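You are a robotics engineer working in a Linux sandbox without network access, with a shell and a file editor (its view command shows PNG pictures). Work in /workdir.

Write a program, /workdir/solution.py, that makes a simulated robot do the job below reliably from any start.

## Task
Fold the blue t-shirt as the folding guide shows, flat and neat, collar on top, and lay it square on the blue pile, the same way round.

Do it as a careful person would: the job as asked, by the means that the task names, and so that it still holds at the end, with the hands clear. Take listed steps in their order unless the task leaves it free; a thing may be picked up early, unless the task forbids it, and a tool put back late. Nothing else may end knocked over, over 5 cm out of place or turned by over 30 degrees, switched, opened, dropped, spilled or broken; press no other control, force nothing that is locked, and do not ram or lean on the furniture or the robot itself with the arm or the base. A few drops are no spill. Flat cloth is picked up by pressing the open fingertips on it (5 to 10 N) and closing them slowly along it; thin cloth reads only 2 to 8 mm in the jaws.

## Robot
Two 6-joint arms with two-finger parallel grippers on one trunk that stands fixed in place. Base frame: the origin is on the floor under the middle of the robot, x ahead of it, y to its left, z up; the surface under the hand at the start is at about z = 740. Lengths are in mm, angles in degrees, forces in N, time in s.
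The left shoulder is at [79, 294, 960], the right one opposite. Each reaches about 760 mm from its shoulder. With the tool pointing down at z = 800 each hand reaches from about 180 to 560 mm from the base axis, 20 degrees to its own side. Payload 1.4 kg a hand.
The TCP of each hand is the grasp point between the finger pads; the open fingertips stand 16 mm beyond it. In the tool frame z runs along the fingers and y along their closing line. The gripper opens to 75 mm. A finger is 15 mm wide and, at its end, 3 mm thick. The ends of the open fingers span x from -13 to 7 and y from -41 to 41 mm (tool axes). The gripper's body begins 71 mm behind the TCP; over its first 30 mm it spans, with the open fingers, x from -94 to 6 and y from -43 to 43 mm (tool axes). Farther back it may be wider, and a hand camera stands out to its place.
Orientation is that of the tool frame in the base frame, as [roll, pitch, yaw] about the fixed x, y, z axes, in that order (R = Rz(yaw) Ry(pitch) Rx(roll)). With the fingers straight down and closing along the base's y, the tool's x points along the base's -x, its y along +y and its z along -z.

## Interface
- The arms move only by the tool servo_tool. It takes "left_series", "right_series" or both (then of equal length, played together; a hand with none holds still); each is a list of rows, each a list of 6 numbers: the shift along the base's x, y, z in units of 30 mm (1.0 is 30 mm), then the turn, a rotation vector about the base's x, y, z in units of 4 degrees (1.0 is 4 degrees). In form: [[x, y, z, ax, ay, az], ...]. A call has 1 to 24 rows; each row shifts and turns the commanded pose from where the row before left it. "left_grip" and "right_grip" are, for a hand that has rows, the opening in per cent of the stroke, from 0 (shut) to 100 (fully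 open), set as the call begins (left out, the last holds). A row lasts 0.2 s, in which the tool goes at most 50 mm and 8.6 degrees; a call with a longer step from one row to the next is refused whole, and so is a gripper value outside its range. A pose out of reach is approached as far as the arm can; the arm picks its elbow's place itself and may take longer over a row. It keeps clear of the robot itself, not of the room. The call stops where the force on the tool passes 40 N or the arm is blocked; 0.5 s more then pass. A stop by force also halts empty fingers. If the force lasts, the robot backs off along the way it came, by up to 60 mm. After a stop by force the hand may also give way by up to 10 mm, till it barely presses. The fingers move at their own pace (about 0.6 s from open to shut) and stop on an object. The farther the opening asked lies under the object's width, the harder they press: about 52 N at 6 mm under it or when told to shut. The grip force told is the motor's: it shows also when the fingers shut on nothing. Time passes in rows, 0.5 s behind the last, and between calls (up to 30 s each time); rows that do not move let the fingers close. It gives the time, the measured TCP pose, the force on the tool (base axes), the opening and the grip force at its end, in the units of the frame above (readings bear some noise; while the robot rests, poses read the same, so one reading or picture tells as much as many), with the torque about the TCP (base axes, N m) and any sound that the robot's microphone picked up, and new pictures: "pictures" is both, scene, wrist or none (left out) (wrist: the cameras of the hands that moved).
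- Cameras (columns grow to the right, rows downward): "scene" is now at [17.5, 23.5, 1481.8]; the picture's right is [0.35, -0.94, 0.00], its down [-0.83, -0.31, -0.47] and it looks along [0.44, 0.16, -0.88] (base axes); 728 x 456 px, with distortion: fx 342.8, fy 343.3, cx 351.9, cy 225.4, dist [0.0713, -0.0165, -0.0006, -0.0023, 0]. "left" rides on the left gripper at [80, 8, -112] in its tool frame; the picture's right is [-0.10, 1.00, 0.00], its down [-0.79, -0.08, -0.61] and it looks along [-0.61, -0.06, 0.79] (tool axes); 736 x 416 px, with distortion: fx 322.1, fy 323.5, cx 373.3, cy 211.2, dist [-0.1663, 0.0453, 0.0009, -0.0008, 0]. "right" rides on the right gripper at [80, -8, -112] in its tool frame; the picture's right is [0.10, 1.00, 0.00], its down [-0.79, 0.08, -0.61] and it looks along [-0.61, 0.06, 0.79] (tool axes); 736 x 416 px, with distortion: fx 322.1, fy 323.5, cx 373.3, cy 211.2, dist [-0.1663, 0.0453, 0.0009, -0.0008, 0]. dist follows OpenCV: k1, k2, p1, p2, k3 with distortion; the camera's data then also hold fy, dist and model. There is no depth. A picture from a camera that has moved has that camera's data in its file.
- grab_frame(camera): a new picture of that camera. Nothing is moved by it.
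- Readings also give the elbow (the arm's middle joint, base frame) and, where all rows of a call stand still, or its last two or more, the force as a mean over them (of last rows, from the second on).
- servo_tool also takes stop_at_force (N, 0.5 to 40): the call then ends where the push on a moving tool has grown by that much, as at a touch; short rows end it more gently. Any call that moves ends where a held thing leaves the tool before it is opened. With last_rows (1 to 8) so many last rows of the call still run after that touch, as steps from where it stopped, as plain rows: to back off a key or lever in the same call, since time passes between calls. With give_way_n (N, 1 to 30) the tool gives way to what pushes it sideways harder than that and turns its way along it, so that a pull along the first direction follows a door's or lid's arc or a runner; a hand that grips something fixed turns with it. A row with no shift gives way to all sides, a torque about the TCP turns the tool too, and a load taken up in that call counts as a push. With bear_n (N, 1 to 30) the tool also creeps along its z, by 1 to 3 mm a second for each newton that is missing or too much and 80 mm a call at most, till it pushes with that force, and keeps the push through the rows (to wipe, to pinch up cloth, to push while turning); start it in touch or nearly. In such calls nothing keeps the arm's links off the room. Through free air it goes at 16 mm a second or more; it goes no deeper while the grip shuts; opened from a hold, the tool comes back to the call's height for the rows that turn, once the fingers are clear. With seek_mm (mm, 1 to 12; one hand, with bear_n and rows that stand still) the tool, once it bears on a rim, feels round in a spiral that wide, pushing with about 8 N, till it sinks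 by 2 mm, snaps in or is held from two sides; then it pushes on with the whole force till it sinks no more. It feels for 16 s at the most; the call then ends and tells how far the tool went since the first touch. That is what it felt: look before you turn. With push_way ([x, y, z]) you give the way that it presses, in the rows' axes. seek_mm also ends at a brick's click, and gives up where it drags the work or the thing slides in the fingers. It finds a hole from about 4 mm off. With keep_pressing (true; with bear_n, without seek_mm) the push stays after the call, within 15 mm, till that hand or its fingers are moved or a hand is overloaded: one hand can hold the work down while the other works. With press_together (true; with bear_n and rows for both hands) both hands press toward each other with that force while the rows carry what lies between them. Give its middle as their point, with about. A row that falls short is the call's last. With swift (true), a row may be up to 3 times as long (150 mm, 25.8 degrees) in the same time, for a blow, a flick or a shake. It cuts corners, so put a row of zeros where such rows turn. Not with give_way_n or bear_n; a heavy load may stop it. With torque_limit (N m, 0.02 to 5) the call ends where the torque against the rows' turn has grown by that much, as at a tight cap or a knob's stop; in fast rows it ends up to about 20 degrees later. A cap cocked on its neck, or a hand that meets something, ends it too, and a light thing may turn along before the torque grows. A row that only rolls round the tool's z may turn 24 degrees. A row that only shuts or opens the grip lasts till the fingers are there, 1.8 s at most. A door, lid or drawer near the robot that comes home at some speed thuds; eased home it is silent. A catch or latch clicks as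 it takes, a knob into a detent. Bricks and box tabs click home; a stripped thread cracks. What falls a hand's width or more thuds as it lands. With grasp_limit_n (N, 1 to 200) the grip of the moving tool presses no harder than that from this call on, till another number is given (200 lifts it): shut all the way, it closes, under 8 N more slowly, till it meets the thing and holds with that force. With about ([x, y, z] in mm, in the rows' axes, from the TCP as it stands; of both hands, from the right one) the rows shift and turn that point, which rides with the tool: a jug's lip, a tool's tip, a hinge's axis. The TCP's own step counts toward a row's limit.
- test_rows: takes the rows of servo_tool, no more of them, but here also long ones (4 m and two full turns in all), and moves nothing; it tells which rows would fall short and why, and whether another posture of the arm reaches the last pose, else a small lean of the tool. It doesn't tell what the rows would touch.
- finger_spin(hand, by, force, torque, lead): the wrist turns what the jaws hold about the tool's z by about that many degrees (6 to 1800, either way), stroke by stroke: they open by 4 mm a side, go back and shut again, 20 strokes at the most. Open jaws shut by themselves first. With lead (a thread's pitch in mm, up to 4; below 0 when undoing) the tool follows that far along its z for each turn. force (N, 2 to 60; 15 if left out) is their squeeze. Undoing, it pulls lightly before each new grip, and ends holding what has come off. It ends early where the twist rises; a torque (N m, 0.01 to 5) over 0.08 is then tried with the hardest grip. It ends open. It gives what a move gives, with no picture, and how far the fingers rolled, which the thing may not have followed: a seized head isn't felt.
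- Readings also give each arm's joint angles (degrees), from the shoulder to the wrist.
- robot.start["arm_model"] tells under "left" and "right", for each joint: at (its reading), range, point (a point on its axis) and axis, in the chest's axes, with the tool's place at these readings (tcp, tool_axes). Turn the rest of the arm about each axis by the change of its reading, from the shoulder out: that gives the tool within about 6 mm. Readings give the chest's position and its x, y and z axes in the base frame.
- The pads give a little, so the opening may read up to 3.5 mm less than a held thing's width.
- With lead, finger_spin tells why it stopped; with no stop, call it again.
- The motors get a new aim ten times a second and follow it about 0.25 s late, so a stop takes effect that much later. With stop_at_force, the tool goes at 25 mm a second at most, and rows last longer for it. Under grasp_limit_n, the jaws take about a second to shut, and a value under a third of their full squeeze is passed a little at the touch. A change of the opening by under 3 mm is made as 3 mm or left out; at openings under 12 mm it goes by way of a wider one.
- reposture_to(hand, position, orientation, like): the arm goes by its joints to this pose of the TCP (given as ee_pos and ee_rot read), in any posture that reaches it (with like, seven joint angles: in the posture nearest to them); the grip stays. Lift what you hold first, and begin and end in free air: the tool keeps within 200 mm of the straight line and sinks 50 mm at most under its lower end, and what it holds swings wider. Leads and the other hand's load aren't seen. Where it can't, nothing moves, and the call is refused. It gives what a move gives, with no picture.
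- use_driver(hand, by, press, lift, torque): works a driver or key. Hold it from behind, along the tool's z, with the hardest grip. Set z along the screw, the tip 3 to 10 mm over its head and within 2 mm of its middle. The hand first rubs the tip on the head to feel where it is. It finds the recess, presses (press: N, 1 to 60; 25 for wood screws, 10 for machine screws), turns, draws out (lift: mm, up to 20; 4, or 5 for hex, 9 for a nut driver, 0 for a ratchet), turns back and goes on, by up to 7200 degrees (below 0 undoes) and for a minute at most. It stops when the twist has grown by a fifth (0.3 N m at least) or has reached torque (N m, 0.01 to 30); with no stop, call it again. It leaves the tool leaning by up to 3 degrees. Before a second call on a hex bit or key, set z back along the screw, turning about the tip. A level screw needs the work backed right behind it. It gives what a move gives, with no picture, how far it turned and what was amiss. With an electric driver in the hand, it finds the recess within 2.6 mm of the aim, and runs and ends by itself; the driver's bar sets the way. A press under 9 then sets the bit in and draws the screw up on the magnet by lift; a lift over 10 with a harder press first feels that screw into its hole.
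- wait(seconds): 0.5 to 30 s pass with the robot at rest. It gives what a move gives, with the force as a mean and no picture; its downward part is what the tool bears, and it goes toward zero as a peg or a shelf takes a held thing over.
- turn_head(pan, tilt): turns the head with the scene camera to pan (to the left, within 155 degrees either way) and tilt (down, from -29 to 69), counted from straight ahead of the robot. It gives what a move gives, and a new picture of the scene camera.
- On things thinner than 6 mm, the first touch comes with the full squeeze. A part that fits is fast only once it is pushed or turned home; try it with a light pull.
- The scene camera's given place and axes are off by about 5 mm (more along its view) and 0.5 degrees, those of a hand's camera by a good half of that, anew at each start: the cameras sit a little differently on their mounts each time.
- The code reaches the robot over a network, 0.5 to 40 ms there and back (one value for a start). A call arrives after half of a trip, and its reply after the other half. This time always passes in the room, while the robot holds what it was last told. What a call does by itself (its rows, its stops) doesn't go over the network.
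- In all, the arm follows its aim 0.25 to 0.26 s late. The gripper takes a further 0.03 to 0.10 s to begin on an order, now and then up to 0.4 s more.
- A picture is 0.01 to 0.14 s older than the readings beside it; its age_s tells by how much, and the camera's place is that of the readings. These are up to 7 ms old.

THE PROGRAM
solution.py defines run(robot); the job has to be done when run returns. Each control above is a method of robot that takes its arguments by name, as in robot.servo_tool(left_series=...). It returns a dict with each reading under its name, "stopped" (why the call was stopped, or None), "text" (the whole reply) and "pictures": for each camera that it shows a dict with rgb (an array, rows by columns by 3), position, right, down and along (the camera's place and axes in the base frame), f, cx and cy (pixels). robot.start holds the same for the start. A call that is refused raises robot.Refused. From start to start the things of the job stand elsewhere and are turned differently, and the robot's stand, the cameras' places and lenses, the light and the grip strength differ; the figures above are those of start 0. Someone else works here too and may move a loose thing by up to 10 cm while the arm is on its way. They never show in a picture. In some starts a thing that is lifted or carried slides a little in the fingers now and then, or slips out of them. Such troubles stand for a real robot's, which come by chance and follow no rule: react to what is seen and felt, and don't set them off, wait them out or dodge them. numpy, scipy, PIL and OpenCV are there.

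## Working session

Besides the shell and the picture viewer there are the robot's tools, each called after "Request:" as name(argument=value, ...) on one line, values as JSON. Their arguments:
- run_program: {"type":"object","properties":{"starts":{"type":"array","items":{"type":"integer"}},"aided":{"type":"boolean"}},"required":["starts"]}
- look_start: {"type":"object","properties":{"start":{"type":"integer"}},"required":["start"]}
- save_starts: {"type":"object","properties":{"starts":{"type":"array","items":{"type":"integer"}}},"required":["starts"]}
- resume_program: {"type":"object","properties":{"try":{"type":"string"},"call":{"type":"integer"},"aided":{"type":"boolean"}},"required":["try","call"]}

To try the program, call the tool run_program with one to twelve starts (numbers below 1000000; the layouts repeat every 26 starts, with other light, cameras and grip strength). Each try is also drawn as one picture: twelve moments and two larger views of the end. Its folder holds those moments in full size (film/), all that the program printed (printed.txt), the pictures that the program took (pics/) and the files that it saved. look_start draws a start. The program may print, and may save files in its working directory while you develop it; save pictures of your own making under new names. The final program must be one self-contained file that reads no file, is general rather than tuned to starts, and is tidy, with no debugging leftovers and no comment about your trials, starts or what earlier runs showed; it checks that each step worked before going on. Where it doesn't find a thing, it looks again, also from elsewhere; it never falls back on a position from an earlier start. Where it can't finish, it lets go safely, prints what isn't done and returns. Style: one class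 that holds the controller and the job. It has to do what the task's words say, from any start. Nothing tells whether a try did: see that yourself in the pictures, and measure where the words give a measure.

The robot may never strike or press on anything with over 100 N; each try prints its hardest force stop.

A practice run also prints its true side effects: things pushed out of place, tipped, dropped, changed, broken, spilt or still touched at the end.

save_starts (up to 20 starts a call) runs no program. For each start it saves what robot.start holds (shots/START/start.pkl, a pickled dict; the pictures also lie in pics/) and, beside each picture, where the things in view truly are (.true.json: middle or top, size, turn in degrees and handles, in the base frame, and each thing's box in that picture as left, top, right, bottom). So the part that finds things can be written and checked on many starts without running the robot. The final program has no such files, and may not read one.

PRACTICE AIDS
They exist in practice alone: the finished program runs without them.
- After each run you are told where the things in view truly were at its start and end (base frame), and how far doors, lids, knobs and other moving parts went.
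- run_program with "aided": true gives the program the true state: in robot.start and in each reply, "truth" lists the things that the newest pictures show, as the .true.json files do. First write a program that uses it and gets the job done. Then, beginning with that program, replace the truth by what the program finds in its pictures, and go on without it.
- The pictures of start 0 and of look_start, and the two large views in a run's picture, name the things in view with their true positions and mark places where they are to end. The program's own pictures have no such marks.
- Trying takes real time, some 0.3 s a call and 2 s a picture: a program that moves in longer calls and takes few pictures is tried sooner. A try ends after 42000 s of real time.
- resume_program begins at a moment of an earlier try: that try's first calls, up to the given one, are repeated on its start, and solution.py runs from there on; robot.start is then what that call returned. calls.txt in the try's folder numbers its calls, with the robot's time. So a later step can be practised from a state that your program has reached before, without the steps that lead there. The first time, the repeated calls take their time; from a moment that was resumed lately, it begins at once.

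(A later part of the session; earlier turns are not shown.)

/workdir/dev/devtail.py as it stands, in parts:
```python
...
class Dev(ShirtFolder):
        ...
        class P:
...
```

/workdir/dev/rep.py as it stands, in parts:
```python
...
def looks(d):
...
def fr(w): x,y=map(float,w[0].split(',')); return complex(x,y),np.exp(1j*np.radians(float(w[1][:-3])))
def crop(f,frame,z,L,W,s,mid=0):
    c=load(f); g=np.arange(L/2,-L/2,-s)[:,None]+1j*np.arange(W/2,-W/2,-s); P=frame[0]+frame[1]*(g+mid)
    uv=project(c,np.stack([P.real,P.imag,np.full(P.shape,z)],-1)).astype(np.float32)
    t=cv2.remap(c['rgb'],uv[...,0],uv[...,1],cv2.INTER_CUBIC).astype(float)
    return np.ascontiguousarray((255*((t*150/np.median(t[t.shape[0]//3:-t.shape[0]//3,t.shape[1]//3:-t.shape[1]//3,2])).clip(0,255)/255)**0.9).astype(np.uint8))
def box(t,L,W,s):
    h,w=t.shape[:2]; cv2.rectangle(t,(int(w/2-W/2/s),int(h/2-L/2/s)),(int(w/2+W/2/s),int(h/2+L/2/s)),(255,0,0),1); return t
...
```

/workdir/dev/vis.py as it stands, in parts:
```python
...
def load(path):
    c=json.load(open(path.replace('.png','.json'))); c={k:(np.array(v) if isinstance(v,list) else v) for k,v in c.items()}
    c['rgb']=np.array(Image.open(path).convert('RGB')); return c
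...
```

View /tmp/a.png

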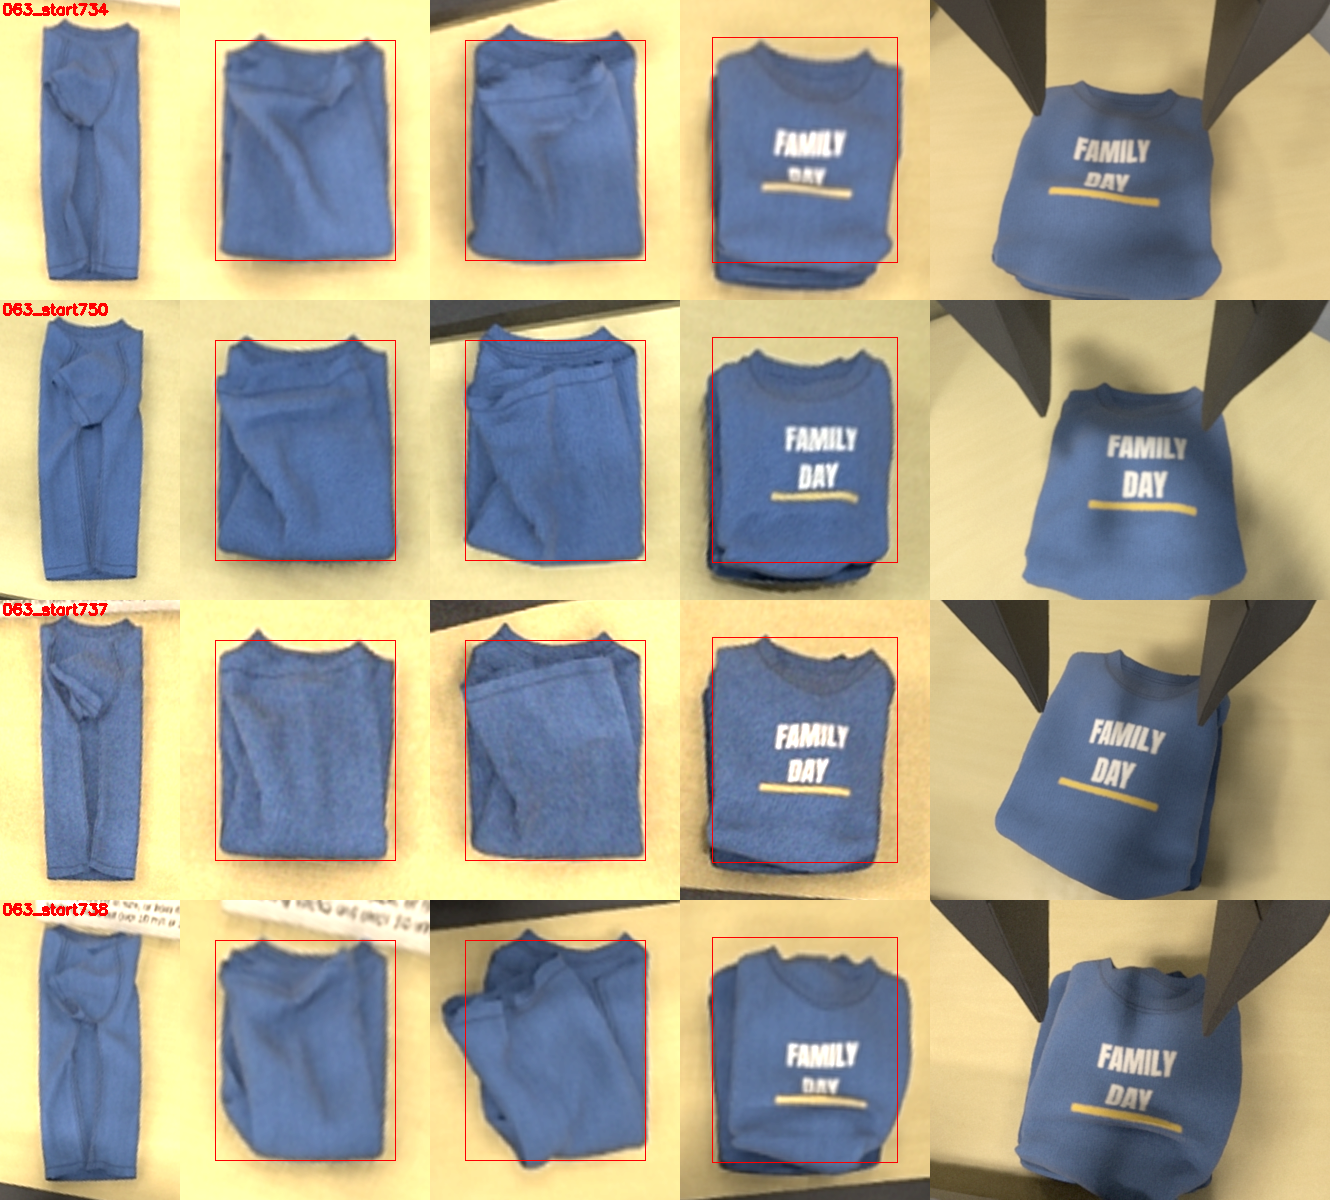

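View /tmp/b.png

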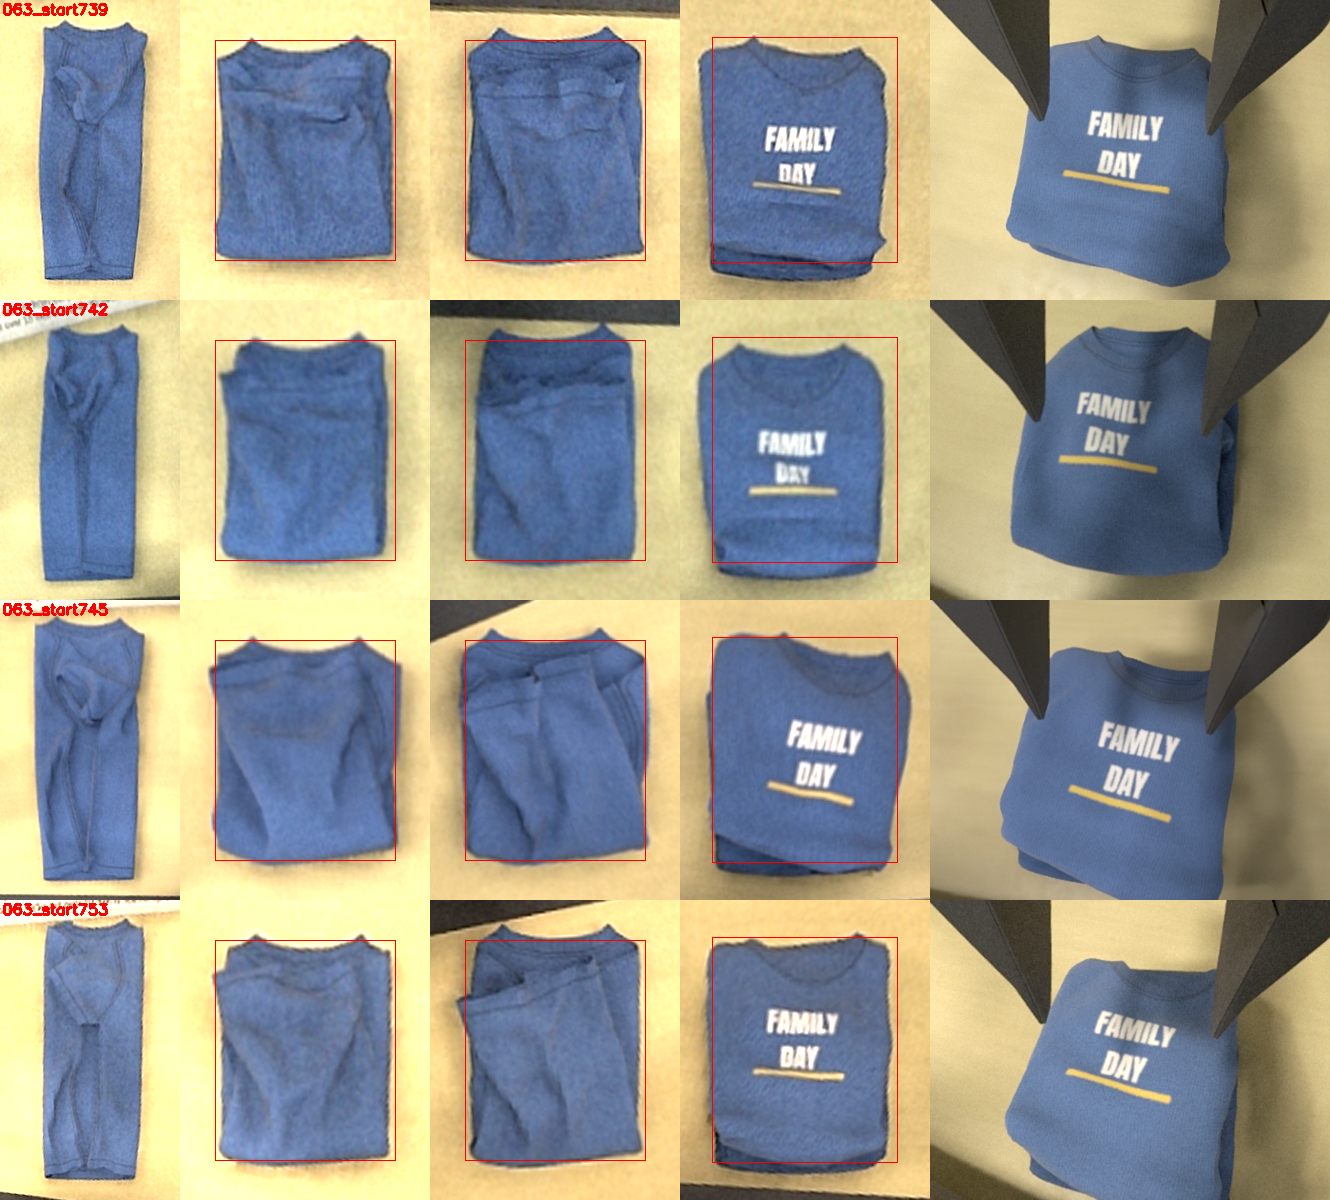

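View /tmp/c.png

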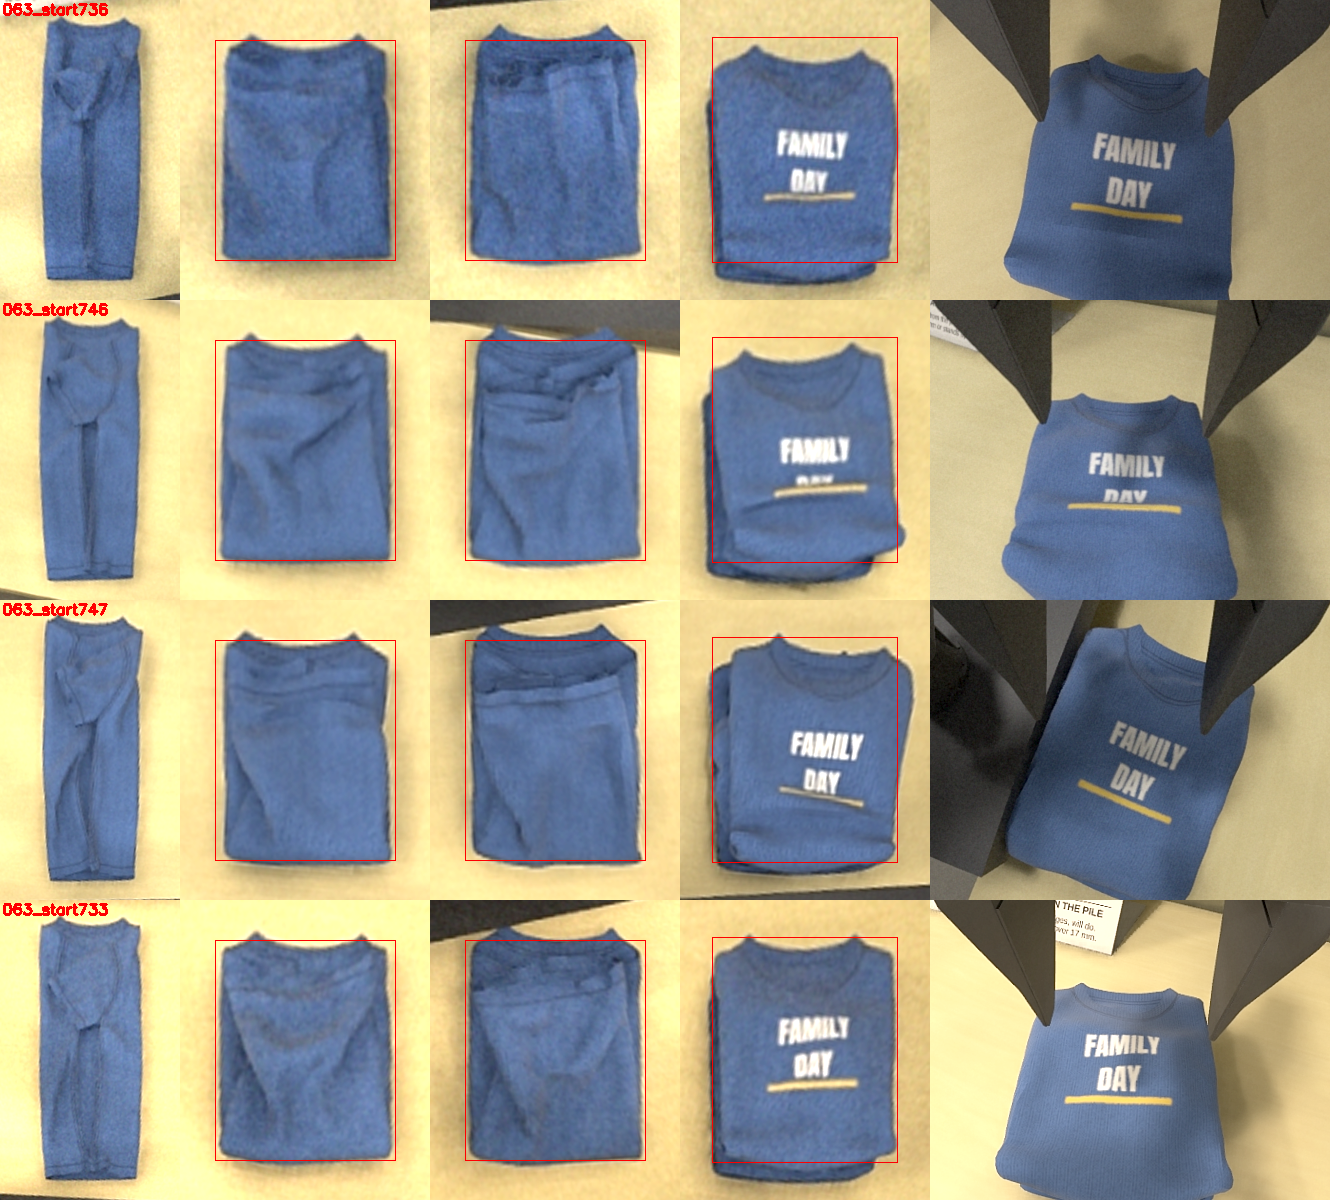

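```bash
cd /workdir; sed -n '/STAGE lay_on_pile/,$p' runs/063_start747/log.txt | grep -v -E "^[0-9]+ (touch|park)" | cut -c1-230 | head -70
```

```text
STAGE lay_on_pile call 148 real 2322
149 look {'centre': [329.0, 124.0, 753.0], 'corners': [[197.0, 67.0, 746.0], [404.0, 31.0, 749.0], [437.0, 188.0, 755.0], [237.0, 222.0, 748.0]], 'top_z': 784.0, 'own_corners': [[250.0, 161.0, 746.0], [237.0, 125.0, 761.0], [331.0
pile 316,-185 -3deg True
packet 322,130 171deg (231+165j)
150 pinch l t 209.8 [439.2 179.4 783.8] off [-0.4 -2.2  0.3] F [0.7, 0.5, 1.1] cop - w 43.9  
150 pinch r t 209.8 [420.   43.4 787.4] off [ 1. -3.  4.] F [0.2, 0.2, 1.4] cop - w 43.9  
locate left (6+11j) 0.96 offset [-15. -12.   6.]
locate right (-11-8j) 0.96 offset [0.  0.  3.9]
151 pinch l t 210.8 [436.8 180.7 771.1] off [-3. -2. -0.] F [-2.3, -0.2, 0.7] cop - w 43.9  
151 pinch r t 210.8 [419.1  44.5 767.4] off [ 0.6 -3.4  0.1] F [3.2, 1.9, -0.7] cop - w 43.9  
locate left (-1-2j) 0.97 offset [-9.  -1.   3.5]
locate right (-0+5j) 0.98 offset [-11.   -8.   -1.3]
159 pinch.press l t 217.5 [421.9 183.6 755.9] off [ 2.3 -4.3  2.7] F [0.3, 0.5, 7.0] cop -4 w 6.6  
159 pinch.press r t 217.5 [403.2  53.5 759. ] off [5.9 7.3 8.2] F [3.1, 0.1, 12.2] cop 2 w 5.5  
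160 take_fold.carry l t 218.4 [415.4 185.3 782.4] off [-0.2 -1.7 -1.5] F [3.2, 0.1, -1.5] cop - w 5.2  
160 take_fold.carry r t 218.4 [394.7  44.8 777.3] off [ 0.7 -0.6 -6.6] F [2.4, 2.9, -1.2] cop - w 5.1  
161 lay_on_pile.carry l t 221.2 [ 381.3  195.1 1078.7] off [-1.8 -3.5 -3.2] F [-1.1, -0.8, -2.3] cop - w 5.2  
161 lay_on_pile.carry r t 221.2 [ 362.2   43.2 1075.5] off [-0.4  0.1 -6.6] F [-1.4, -0.7, -3.6] cop - w 5.1  
163 lay_on_pile.carry l t 227.3 [ 247.5 -109.8  841.4] off [  1.4 -10.9   3.9] F [1.3, -3.1, 2.3] cop - w 5.2  
163 lay_on_pile.carry r t 227.3 [ 238.  -249.3  834. ] off [ 0.3  4.5 -3.5] F [0.7, 1.4, 3.3] cop - w 5.0  
164 look {'centre': [305.0, -187.0, 818.0], 'corners': [[229.0, -268.0, 824.0], [416.0, -287.0, 801.0], [431.0, -125.0, 803.0], [248.0, -94.0, 828.0]], 'top_z': 842.0, 'own_corners': [[369.0, -147.0, 809.0], [374.0, -230.0, 807.0]
pile 316,-185 -3deg MISS (23-8j)
165 lay_on_pile.carry l t 228.3 [ 225.2 -109.1  838.9] off [  3.1 -11.5   1.4] F [1.5, -4.0, 0.2] cop - w 5.2  
165 lay_on_pile.carry r t 228.3 [ 216.8 -247.8  834.5] off [ 3.   4.7 -3. ] F [1.4, 0.2, 1.5] cop - w 5.0  
166 lay_on_pile.stay l t 229.7 [ 225.8 -111.1  839.9] off [  3.7 -13.5   2.4] F [-0.6, -0.2, 0.0] cop - w 32.2  
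166 lay_on_pile.stay r t 229.7 [ 215.5 -250.9  832.7] off [ 1.7  1.6 -4.8] F [2.3, 0.5, 0.7] cop - w 31.9  
167 lay_on_pile l t 230.4 [ 213.8 -100.4  848.3] off [ 1.6 -3.4 -3.2] F [0.7, -2.3, 0.4] cop - w 32.2  
167 lay_on_pile r t 230.4 [ 203.1 -252.8  844.6] off [-0.7 -0.8 -6.9] F [-0.1, 0.7, -2.2] cop - w 31.9  
169 look {'centre': [291.0, -188.0, 818.0], 'corners': [[198.0, -259.0, 825.0], [392.0, -297.0, 802.0], [414.0, -119.0, 811.0], [205.0, -109.0, 828.0]], 'top_z': 844.0, 'own_corners': [[363.0, -149.0, 807.0], [364.0, -232.0, 810.0
pile 328,-220 -15deg True
STAGE shift_pile call 170 real 2794
plan 338,-530 -21deg goal 330,-527 -28deg
171 shift_pile r t 240.6 [328.8 -54.8 763.9] off [-0.6  1.8  0.2] F [0.3, 0.4, 1.7] cop - w 75.0  
175 shift_pile r t 248.9 [ 383.4 -421.   884.2] off [-2.1  0.3 -1.4] F [0.2, 0.2, -1.1] cop - w 75.0  
177 look {'centre': [321.0, -531.0, 818.0], 'corners': [[212.0, -577.0, 823.0], [392.0, -663.0, 802.0], [457.0, -496.0, 810.0], [256.0, -432.0, 826.0]], 'top_z': 843.0, 'own_corners': [[400.0, -512.0, 807.0], [380.0, -593.0, 810.0
pile 301,-575 174deg True
plan 216,-382 -105deg goal 330,-527 -28deg
178 shift_pile r t 255.4 [ 323.3 -705.4  768.1] off [-2.3  0.7  0.7] F [-2.7, 6.0, 0.7] cop - w 75.0  
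182 shift_pile r t 263.5 [ 340.4 -374.4  883.8] off [-1.2  1.7 -1.9] F [-0.1, 0.4, -1.2] cop - w 75.0  
184 look {'centre': [267.0, -325.0, 817.0], 'corners': [[166.0, -398.0, 817.0], [309.0, -438.0, 815.0], [395.0, -254.0, 803.0], [227.0, -189.0, 808.0]], 'top_z': 840.0, 'own_corners': [[248.0, -247.0, 807.0], [333.0, -261.0, 807.0
pile 258,-312 84deg True
plan 244,-310 84deg goal 330,-527 -28deg
185 shift_pile r t 268.7 [ 386.8 -326.5  763. ] off [-0.7 -0.1 -0.7] F [-0.8, -0.1, 1.4] cop - w 75.0  
188 shift_pile r t 274.1 [ 360.8 -322.1  884.4] off [-1.9  1.6 -1.2] F [0.2, 0.4, -1.0] cop - w 75.0  
190 look {'centre': [258.0, -316.0, 817.0], 'corners': [[167.0, -400.0, 817.0], [313.0, -423.0, 815.0], [375.0, -232.0, 802.0], [202.0, -186.0, 808.0]], 'top_z': 840.0, 'own_corners': [[230.0, -241.0, 807.0], [316.0, -244.0, 807.0
pile 248,-306 92deg True
plan 233,-306 92deg goal 330,-527 -28deg
191 shift_pile r t 279.2 [ 376.1 -297.5  763.9] off [-2.1  4.2  0.2] F [-0.2, -1.2, 1.5] cop - w 75.0  
195 shift_pile r t 285.3 [ 349.9 -301.4  884.4] off [-3.3  1.2 -1.2] F [0.0, 0.6, -1.7] cop - w 75.0  
197 look {'centre': [249.0, -315.0, 817.0], 'corners': [[166.0, -407.0, 818.0], [314.0, -416.0, 815.0], [351.0, -210.0, 804.0], [180.0, -191.0, 808.0]], 'top_z': 841.0, 'own_corners': [[213.0, -242.0, 807.0], [299.0, -238.0, 806.0
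pile 237,-306 98deg True
plan 222,-308 98deg goal 330,-527 -28deg
198 shift_pile r t 290.5 [ 365.6 -286.9  765.5] off [-0.   1.3  1.8] F [-1.1, 1.3, 1.5] cop - w 75.0  
203 shift_pile r t 297.3 [ 339.3 -291.3  885. ] off [-1.6  0.4 -0.6] F [0.0, 0.3, -1.2] cop - w 75.0  
205 look {'centre': [249.0, -315.0, 816.0], 'corners': [[169.0, -413.0, 812.0], [318.0, -418.0, 812.0], [351.0, -204.0, 811.0], [172.0, -194.0, 806.0]], 'top_z': 841.0, 'own_corners': [[214.0, -243.0, 807.0], [303.0, -235.0, 806.0
pile 235,-306 100deg True
plan 221,-308 100deg goal 330,-527 -28deg
206 shift_pile r t 302.7 [ 362.5 -282.4  763.2] off [-0.7  1.3 -0.5] F [0.8, -0.1, 1.0] cop - w 75.0  
209 shift_pile r t 308.1 [ 336.9 -287.7  884. ] off [-1.7  0.4 -1.6] F [-0.5, 0.5, -1.4] cop - w 75.0  
211 look {'centre': [244.0, -319.0, 816.0], 'corners': [[167.0, -198.0, 806.0], [164.0, -418.0, 814.0], [313.0, -423.0, 811.0], [346.0, -207.0, 809.0]], 'top_z': 842.0, 'own_corners': [[209.0, -246.0, 808.0], [299.0, -238.0, 805.0
pile 229,-310 101deg True
UPPERMOST (13-34j) -12
212 inspect r t 314.3 [ 229.4 -313.3  969.3] off [-1.3  1.3 -0.7] F [2.2, 0.7, 0.8] cop - w 75.0  
```

```bash
cd /workdir; for s in 737 738 742; do grep -i -E "force|blocked|slip|left the" runs/063_start$s/log.txt | cut -c1-260; done; cat dev/seq.py | head -30
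```

```text
140 shift_pile r t 199.9 [ 351.6 -216.7  755.9] off [ -17.8   36.1 -129.8] F [1.0, 1.1, 2.6] cop - w 74.7 stopped in row 14 (right hand): the force on the tool passed its limit at 40 N (the readings are from after th 
153 shift_pile r t 230.6 [ 329.6 -158.9  754.4] off [  44.4   85.1 -131.3] F [1.8, 0.2, 18.7] cop 42 w 74.7 stopped in row 14 (right hand): the force on the tool passed its limit at 43 N (the readings are from after th 
140 shift_pile r t 209.6 [ 352.6 -184.   759.3] off [ -11.2   67.  -126.4] F [1.5, 4.2, 17.3] cop 46 w 74.3 stopped in row 14 (right hand): the force on the tool passed its limit at 47 N (the readings are from after th 
import sys; sys.path.insert(0,'/workdir/dev')
from rep import *
rows=[]
for d in sys.argv[2:]:
    L=[l for l in looks(d) if 'shirt' in l and l['stage'] in('fold_corner','fold_sleeve')]
    L=[l for l,n in zip(L,L[1:]+[{'stage':0}]) if n['stage']!=l['stage']]
    r=[box(crop(l['f'],fr(L[0]['shirt']),745,490,540,1.6,220),445,180,1.6) for l in L]
    r=np.ascontiguousarray(np.hstack(r+[r[0]*0]*(4-len(r)))); cv2.putText(r,d.split('runs/')[-1],(2,14),0,0.5,(255,0,0),2); rows.append(r)
Image.fromarray(np.vstack(rows)).save(sys.argv[1])
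```

```bash
cd /workdir; for d in runs/063*; do echo $d $(grep -E "STAGE|look" $d/log.txt | sed -E "s/STAGE (...)[a-z]*_(...).*/\2:/; s/.*'top_z': ([0-9]+).*/\1/"); done; ls runs/063_start733/film
```

```text
runs/063_start733 763 nea: cor: 769 sle: 782 769 cor: cor: 770 sle: 789 768 cor: hem: 767 960 794 rou: 790 pil: 790 on_: 790 843 843 pil: 843
runs/063_start734 748 nea: cor: 769 sle: 779 770 cor: cor: 770 sle: 790 775 cor: hem: 949 792 rou: 788 pil: 788 on_: 788 845 841 pil: 841
runs/063_start736 749 nea: 747 cor: 769 sle: 778 775 cor: cor: 774 sle: 802 792 cor: hem: 792 789 957 785 rou: 784 pil: 784 784 on_: 784 846 840 pil: 840
runs/063_start737 748 nea: 747 cor: 770 sle: 778 774 cor: cor: 774 sle: 792 777 cor: hem: 956 791 rou: 792 785 pil: 785 on_: 785 848 849 pil: 849 849
runs/063_start738 751 nea: 765 cor: 769 sle: 777 776 cor: cor: 770 sle: 789 784 cor: hem: 784 950 789 rou: 786 786 pil: 786 on_: 786 849 847 pil: 846 846
runs/063_start739 748 nea: cor: 767 sle: 773 774 cor: cor: 774 sle: 785 778 cor: hem: 954 793 rou: 784 pil: 784 on_: 784 845 845 843 pil: 843
runs/063_start742 748 nea: 756 cor: 768 sle: 780 780 cor: cor: 779 sle: 786 783 cor: hem: 958 790 rou: 786 pil: 786 on_: 786 844 844 841 pil: 840 843 843
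runs/063_start745 748 nea: 748 cor: 770 sle: 784 769 cor: cor: 768 sle: 790 787 cor: hem: 787 787 786 953 789 rou: 781 pil: 781 on_: 781 847 841 pil: 841
runs/063_start746 748 nea: 747 cor: 769 sle: 782 769 cor: cor: 768 sle: 792 777 cor: hem: 952 786 rou: 784 pil: 784 784 on_: 784 848 849 pil: 845
runs/063_start747 748 nea: cor: 768 sle: 787 771 cor: cor: 771 sle: 788 778 cor: hem: 778 778 951 788 rou: 784 784 pil: 784 784 on_: 784 842 844 pil: 843 840 840 841 841 842
runs/063_start750 748 nea: cor: 769 sle: 779 781 cor: cor: 782 sle: 789 772 cor: hem: 946 793 rou: 786 pil: 786 786 on_: 786 845 846 pil: 846
runs/063_start753 748 nea: 748 cor: 748 766 sle: 799 771 cor: cor: 771 sle: 791 768 cor: hem: 769 768 953 789 rou: 782 pil: 782 on_: 782 848 845 pil: 845
00_0s.png
01_15s.png
02_28s.png
03_46s.png
04_64s.png
05_86s.png
06_99s.png
07_114s.png
08_144s.png
09_157s.png
10_179s.png
11_205s.png
```

View /workdir/runs/063_start733/film.png

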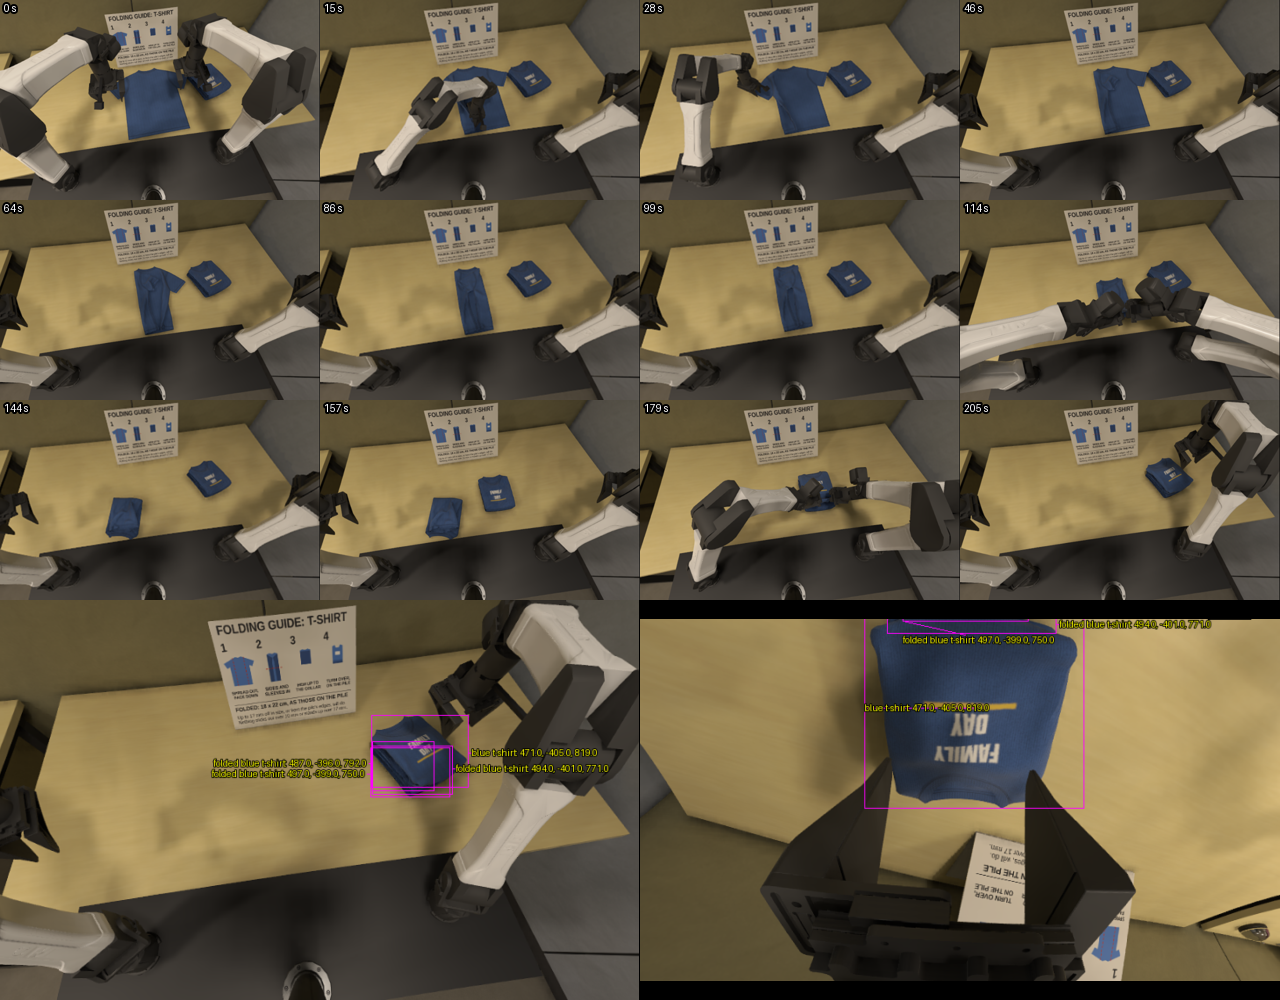

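```bash
cd /workdir; python - <<'E'
import json,glob
f=glob.glob('shots/5/**/*scene.true.json',recursive=True)[0]
T=json.load(open(f))
for t in (T if isinstance(T,list) else T['things']): print(t)
E
cat > dev/score.py <<'E'
"""score.py dirs: the true outline against the top slab, at each look from the laying on"""
import sys,numpy as np,ast
def sc(l):
    a,b=l.split(' look ')[1].split(' PILE '); t=ast.literal_eval(a); P=ast.literal_eval(b)
    if not t or not P: return 'unseen'
    o=complex(*P[0][0]); h=np.exp(1j*np.radians(P[0][1]+90))
    C=np.array([(complex(*c[:2])-o)/h for c in t['corners']]); m=C.mean()
    C=C[np.argsort(np.angle((C-m)))]  # near right, far right, far left, near left
    ax=(C[1]+C[2]-C[0]-C[3])/2; ay=(C[2]+C[3]-C[0]-C[1])/2
    n=((complex(*t['neck'][:2])-o)/h-m)/(ax/abs(ax))
    return '%3dx%3d mid %3d,%3d rot %3d far %3d near %3d L %3d R %3d neck %3d top %d'%(abs(ax),abs(ay),m.real,m.imag,np.angle(ax,deg=True),C.real.max()-110,-110-C.real.min(),C.imag.max()-90,-90-C.imag.min(),n.imag,t['top_z'])
if __name__=='__main__':
  al='-a' in sys.argv
  for d in [a for a in sys.argv[1:] if a[0]!='-']:
    T=open(d+'/log.txt').read()
    if 'STAGE lay_on_pile' not in T: print(d[-12:],'not laid'); continue
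    L=[l for l in T.split('STAGE lay_on_pile')[1].split('\n') if ' look ' in l]
    for l in (L[1:] if al else L[-1:]): print(d[-12:],l.split()[0],sc(l))
E
python dev/score.py -a runs/063*
```

```text
{'name': 'blue t-shirt', 'centre': [442.0, -58.0, 742.0], 'corners': [[202.0, 96.0, 742.0], [219.0, -236.0, 742.0], [567.0, -301.0, 756.0], [543.0, 199.0, 743.0]], 'top_z': 763.0, 'own_corners': [[219.0, -236.0, 742.0], [202.0, 96.0, 742.0], [543.0, 199.0, 743.0], [567.0, -301.0, 756.0]], 'lies_open': 1.0, 'neck': [644.0, -48.0, 742.0], 'box': [204, 88, 410, 276]}
{'name': 'folded blue t-shirt', 'centre': [490.0, -410.0, 792.0], 'size': [189.0, 229.0, 21.0], 'yaw': -68.0, 'tilt': 0, 'foot_top_z': [782.0, 802.0], 'box': [414, 53, 491, 141]}
{'name': 'folded blue t-shirt', 'centre': [496.0, -416.0, 771.0], 'size': [189.0, 229.0, 21.0], 'yaw': -67.0, 'tilt': 0, 'foot_top_z': [758.0, 783.0], 'box': [397, 105, 489, 145]}
{'name': 'folded blue t-shirt', 'centre': [499.0, -407.0, 750.0], 'size': [189.0, 229.0, 21.0], 'yaw': -70.0, 'tilt': 0, 'foot_top_z': [738.0, 762.0], 'box': [384, 103, 476, 150]}
063_start733 124 194x178 mid  14, -2 rot   0 far   4 near -25 L  -1 R   2 neck   0 top 843
063_start733 129 unseen
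063_start733 136 205x174 mid  -5, -4 rot   2 far  -9 near   0 L   0 R   1 neck   0 top 843
063_start734 115 185x179 mid  13, -4 rot  -1 far   0 near -29 L  -3 R   9 neck  -4 top 845
063_start734 120 unseen
063_start734 128 199x170 mid -12,  0 rot  -3 far -19 near  13 L  -3 R  10 neck  -4 top 841
063_start736 151 194x161 mid  11,  5 rot   4 far  13 near -24 L   0 R  -2 neck -20 top 846
063_start736 156 unseen
063_start736 164 200x165 mid -12,  1 rot   3 far -16 near   3 L   2 R  -5 neck -12 top 840
063_start737 131 192x160 mid  20,  7 rot   0 far  11 near -33 L   0 R -14 neck -22 top 848
063_start737 136 204x160 mid   3,  7 rot   0 far  -1 near  -8 L   0 R -16 neck -22 top 849
063_start737 142 205x160 mid   3,  7 rot   0 far  -2 near  -7 L   0 R -16 neck -22 top 849
063_start737 149 205x160 mid   2,  7 rot   0 far  -2 near  -8 L   0 R -16 neck -23 top 849
063_start738 146 172x164 mid   7, -9 rot  -5 far  -7 near -28 L -12 R  13 neck   0 top 849
063_start738 151 unseen
063_start738 155 191x150 mid -13, -3 rot  -8 far -19 near  10 L -15 R  13 neck   2 top 846
063_start738 160 192x150 mid -13, -3 rot  -9 far -18 near  12 L -14 R  14 neck   1 top 846
063_start739 117 195x165 mid  17, 13 rot   5 far  10 near -28 L  11 R  -7 neck -22 top 845
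063_start739 120 196x168 mid  17, 11 rot   5 far  11 near -26 L  12 R  -6 neck -25 top 845
063_start739 125 unseen
063_start739 132 205x166 mid   4, 14 rot   5 far   5 near -12 L  17 R  -9 neck -25 top 843
063_start742 125 209x148 mid  15, 19 rot   5 far  19 near -16 L   7 R -18 neck -12 top 844
063_start742 128 208x153 mid  12, 13 rot   4 far  16 near -18 L   4 R -16 neck -17 top 844
063_start742 133 222x152 mid  -3, 17 rot   5 far   8 near   8 L  11 R -17 neck -17 top 841
063_start742 142 223x158 mid -10, 17 rot   4 far   0 near  14 L  13 R -17 neck -21 top 840
063_start742 149 226x148 mid  -9, 21 rot   4 far   6 near  14 L   9 R -23 neck -14 top 843
063_start742 155 226x148 mid  -9, 23 rot   4 far   6 near  15 L  12 R -25 neck -14 top 843
063_start745 145 183x186 mid  16, -2 rot  -5 far  12 near -19 L   4 R  18 neck -18 top 847
063_start745 150 197x181 mid  -4, -2 rot  -4 far  -1 near  11 L  -1 R  17 neck -20 top 841
063_start745 155 210x171 mid   2,  2 rot  -2 far  -1 near  11 L  -1 R  -1 neck -31 top 841
063_start746 132 182x169 mid  -4,  0 rot   5 far -13 near  -8 L   3 R   1 neck  -5 top 848
063_start746 137 unseen
063_start746 142 201x162 mid -13, -2 rot   5 far -12 near   4 L   2 R   1 neck  -5 top 845
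063_start747 164 186x168 mid  17, -9 rot  -3 far   2 near -31 L  -5 R   6 neck -10 top 842
063_start747 169 unseen
063_start747 177 204x165 mid -11,-13 rot  -3 far -13 near   4 L -19 R  18 neck  -9 top 843
063_start747 184 209x164 mid  -1, -5 rot   0 far  -6 near   3 L  -4 R   4 neck  -8 top 840
063_start747 190 208x163 mid   7, -9 rot   2 far   3 near  -4 L  -5 R   4 neck -10 top 840
063_start747 197 212x160 mid  13,-11 rot   4 far  16 near  -7 L  -8 R   2 neck -13 top 841
063_start747 205 217x164 mid  13,-15 rot   5 far  22 near  -4 L  -6 R   9 neck  -9 top 841
063_start747 211 218x164 mid   9,-11 rot   5 far  19 near   0 L  -3 R   5 neck  -9 top 842
063_start750 120 190x163 mid  11,  2 rot   3 far   4 near -23 L  -2 R  -4 neck -10 top 845
063_start750 125 unseen
063_start750 134 201x160 mid -12,  2 rot   0 far -17 near   5 L  -7 R -10 neck  -9 top 846
063_start753 146 190x168 mid  27,  2 rot  -2 far  17 near -37 L   1 R  -4 neck  -5 top 848
063_start753 151 unseen
063_start753 155 206x166 mid  13,  5 rot  -3 far  14 near  -9 L   2 R  -4 neck  -6 top 845
```

```bash
cd /workdir; cat > dev/pk.py <<'E'
"""pk.py dirs: strip profile, and the true outline of the packet after the hem fold, after the turn, at the end"""
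import sys,numpy as np,ast,re
def sc(l):
    t=ast.literal_eval(l.split(' look ')[1].split(' PILE ')[0])
    C=np.array([complex(*c[:2]) for c in t['corners']]); m=C.mean(); n=complex(*t['neck'][:2])-m
    C=(C-m)/(n/abs(n)); C=C[np.argsort(np.angle(C))]
    ax=(C[1]+C[2]-C[0]-C[3])/2; h=ax/abs(ax); C=C/h; n=abs(n)/h
    return 'L%3d Wsh%3d Wf%3d neck%4d'%(abs(ax),(C[2]-C[1]).imag,(C[3]-C[0]).imag,n.imag)
for d in sys.argv[1:]:
    T=open(d+'/log.txt').read()
    try:
        prof=[l for l in T.split('\n') if l.startswith('shirt')][-1]
        lk=lambda s:[l for l in s.split('\n') if ' look ' in l][-1]
        print(d[-3:],prof[prof.index('('):].replace(',',''),'|',sc(lk(T.split('STAGE turn_round')[0])),'|',sc(lk(T.split('STAGE lay_on')[0])),'|',sc(lk(T)))
    except Exception as e: print(d,e)
E
python dev/pk.py runs/063*
```

```text
733 ([77 81 82 84 86 85 85 85 84] [77 81 82 85 86 86 84 84 80]) | L210 Wsh153 Wf165 neck  -4 | L207 Wsh160 Wf165 neck  -1 | L205 Wsh181 Wf167 neck   0
734 ([71 75 78 82 83 84 82 81 78] [78 82 84 84 84 84 83 81 82]) | L210 Wsh144 Wf173 neck -17 | L213 Wsh145 Wf166 neck -16 | L199 Wsh188 Wf153 neck  -4
736 ([73 77 78 80 82 82 81 80 74] [72 76 81 83 84 83 83 82 81]) | L208 Wsh151 Wf162 neck   3 | L206 Wsh151 Wf169 neck   3 | L200 Wsh170 Wf160 neck -12
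737 ([74 76 78 81 83 85 84 85 87] [74 78 80 82 83 84 85 83 83]) | L196 Wsh173 Wf163 neck   2 | L194 Wsh169 Wf166 neck   3 | L205 Wsh156 Wf164 neck -23
738 ([75 79 83 84 85 84 83 84 79] [77 79 83 85 86 85 83 78 86]) | L213 Wsh134 Wf131 neck -13 | L200 Wsh151 Wf130 neck -11 | L192 Wsh171 Wf128 neck   1
739 ([77 78 82 86 87 86 82 79 80] [72 76 81 84 86 86 88 90 91]) | L199 Wsh167 Wf177 neck  -4 | L199 Wsh168 Wf175 neck  -3 | L205 Wsh164 Wf168 neck -25
742 ([76 80 82 83 82 80 75 73 68] [73 76 76 77 78 80 80 84 82]) | L219 Wsh135 Wf160 neck  11 | L220 Wsh136 Wf160 neck  11 | L226 Wsh139 Wf157 neck -14
745 ([78 80 85 88 90 90 91 91 90] [73 75 79 80 82 83 80 88 92]) | L190 Wsh178 Wf175 neck   8 | L193 Wsh173 Wf174 neck   5 | L210 Wsh174 Wf166 neck -31
746 ([71 75 78 80 82 81 81 78 73] [71 74 78 80 82 85 85 83 85]) | L210 Wsh153 Wf165 neck   4 | L210 Wsh152 Wf165 neck   5 | L201 Wsh170 Wf155 neck  -5
747 ([70 73 76 77 80 80 77 77 76] [73 76 79 80 81 82 81 80 85]) | L206 Wsh159 Wf162 neck   7 | L206 Wsh159 Wf160 neck   7 | L218 Wsh179 Wf148 neck  -9
750 ([77 81 82 85 86 85 84 82 75] [77 79 82 85 89 89 84 88 90]) | L211 Wsh137 Wf169 neck  13 | L203 Wsh152 Wf167 neck   6 | L201 Wsh161 Wf159 neck  -9
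753 ([77 80 80 80 81 79 79 80 78] [75 79 82 83 85 85 86 87 88]) | L211 Wsh162 Wf164 neck   0 | L209 Wsh162 Wf165 neck   0 | L206 Wsh170 Wf161 neck  -6
```

```bash
cd /workdir; cat > dev/lay.py <<'E'
"""lay.py out dirs: the head's view while the shirt is still held, after letting go, and at the end"""
import sys; sys.path.insert(0,'/workdir/dev')
from rep import *
T=[]
for d in sys.argv[2:]:
    A=looks(d); L=[l for l in A if l['stage']=='lay_on_pile']
    if len(L)<3: continue
    f=fr(L[-2]['pile'])
    r=np.ascontiguousarray(np.hstack([box(crop(l['f'],f,815,330,260,1.2,-15),225,185,1.2) for l in L[-2:]])); cv2.putText(r,d[-3:],(2,14),0,0.5,(255,0,0),2); T.append(r)
T+=[T[0]*0]*(-len(T)%3)
Image.fromarray(np.vstack([np.hstack(T[i:i+3]) for i in range(0,len(T),3)])).save(sys.argv[1])
E
python dev/lay.py /tmp/a.png runs/063*
```

```text
(no output)
```

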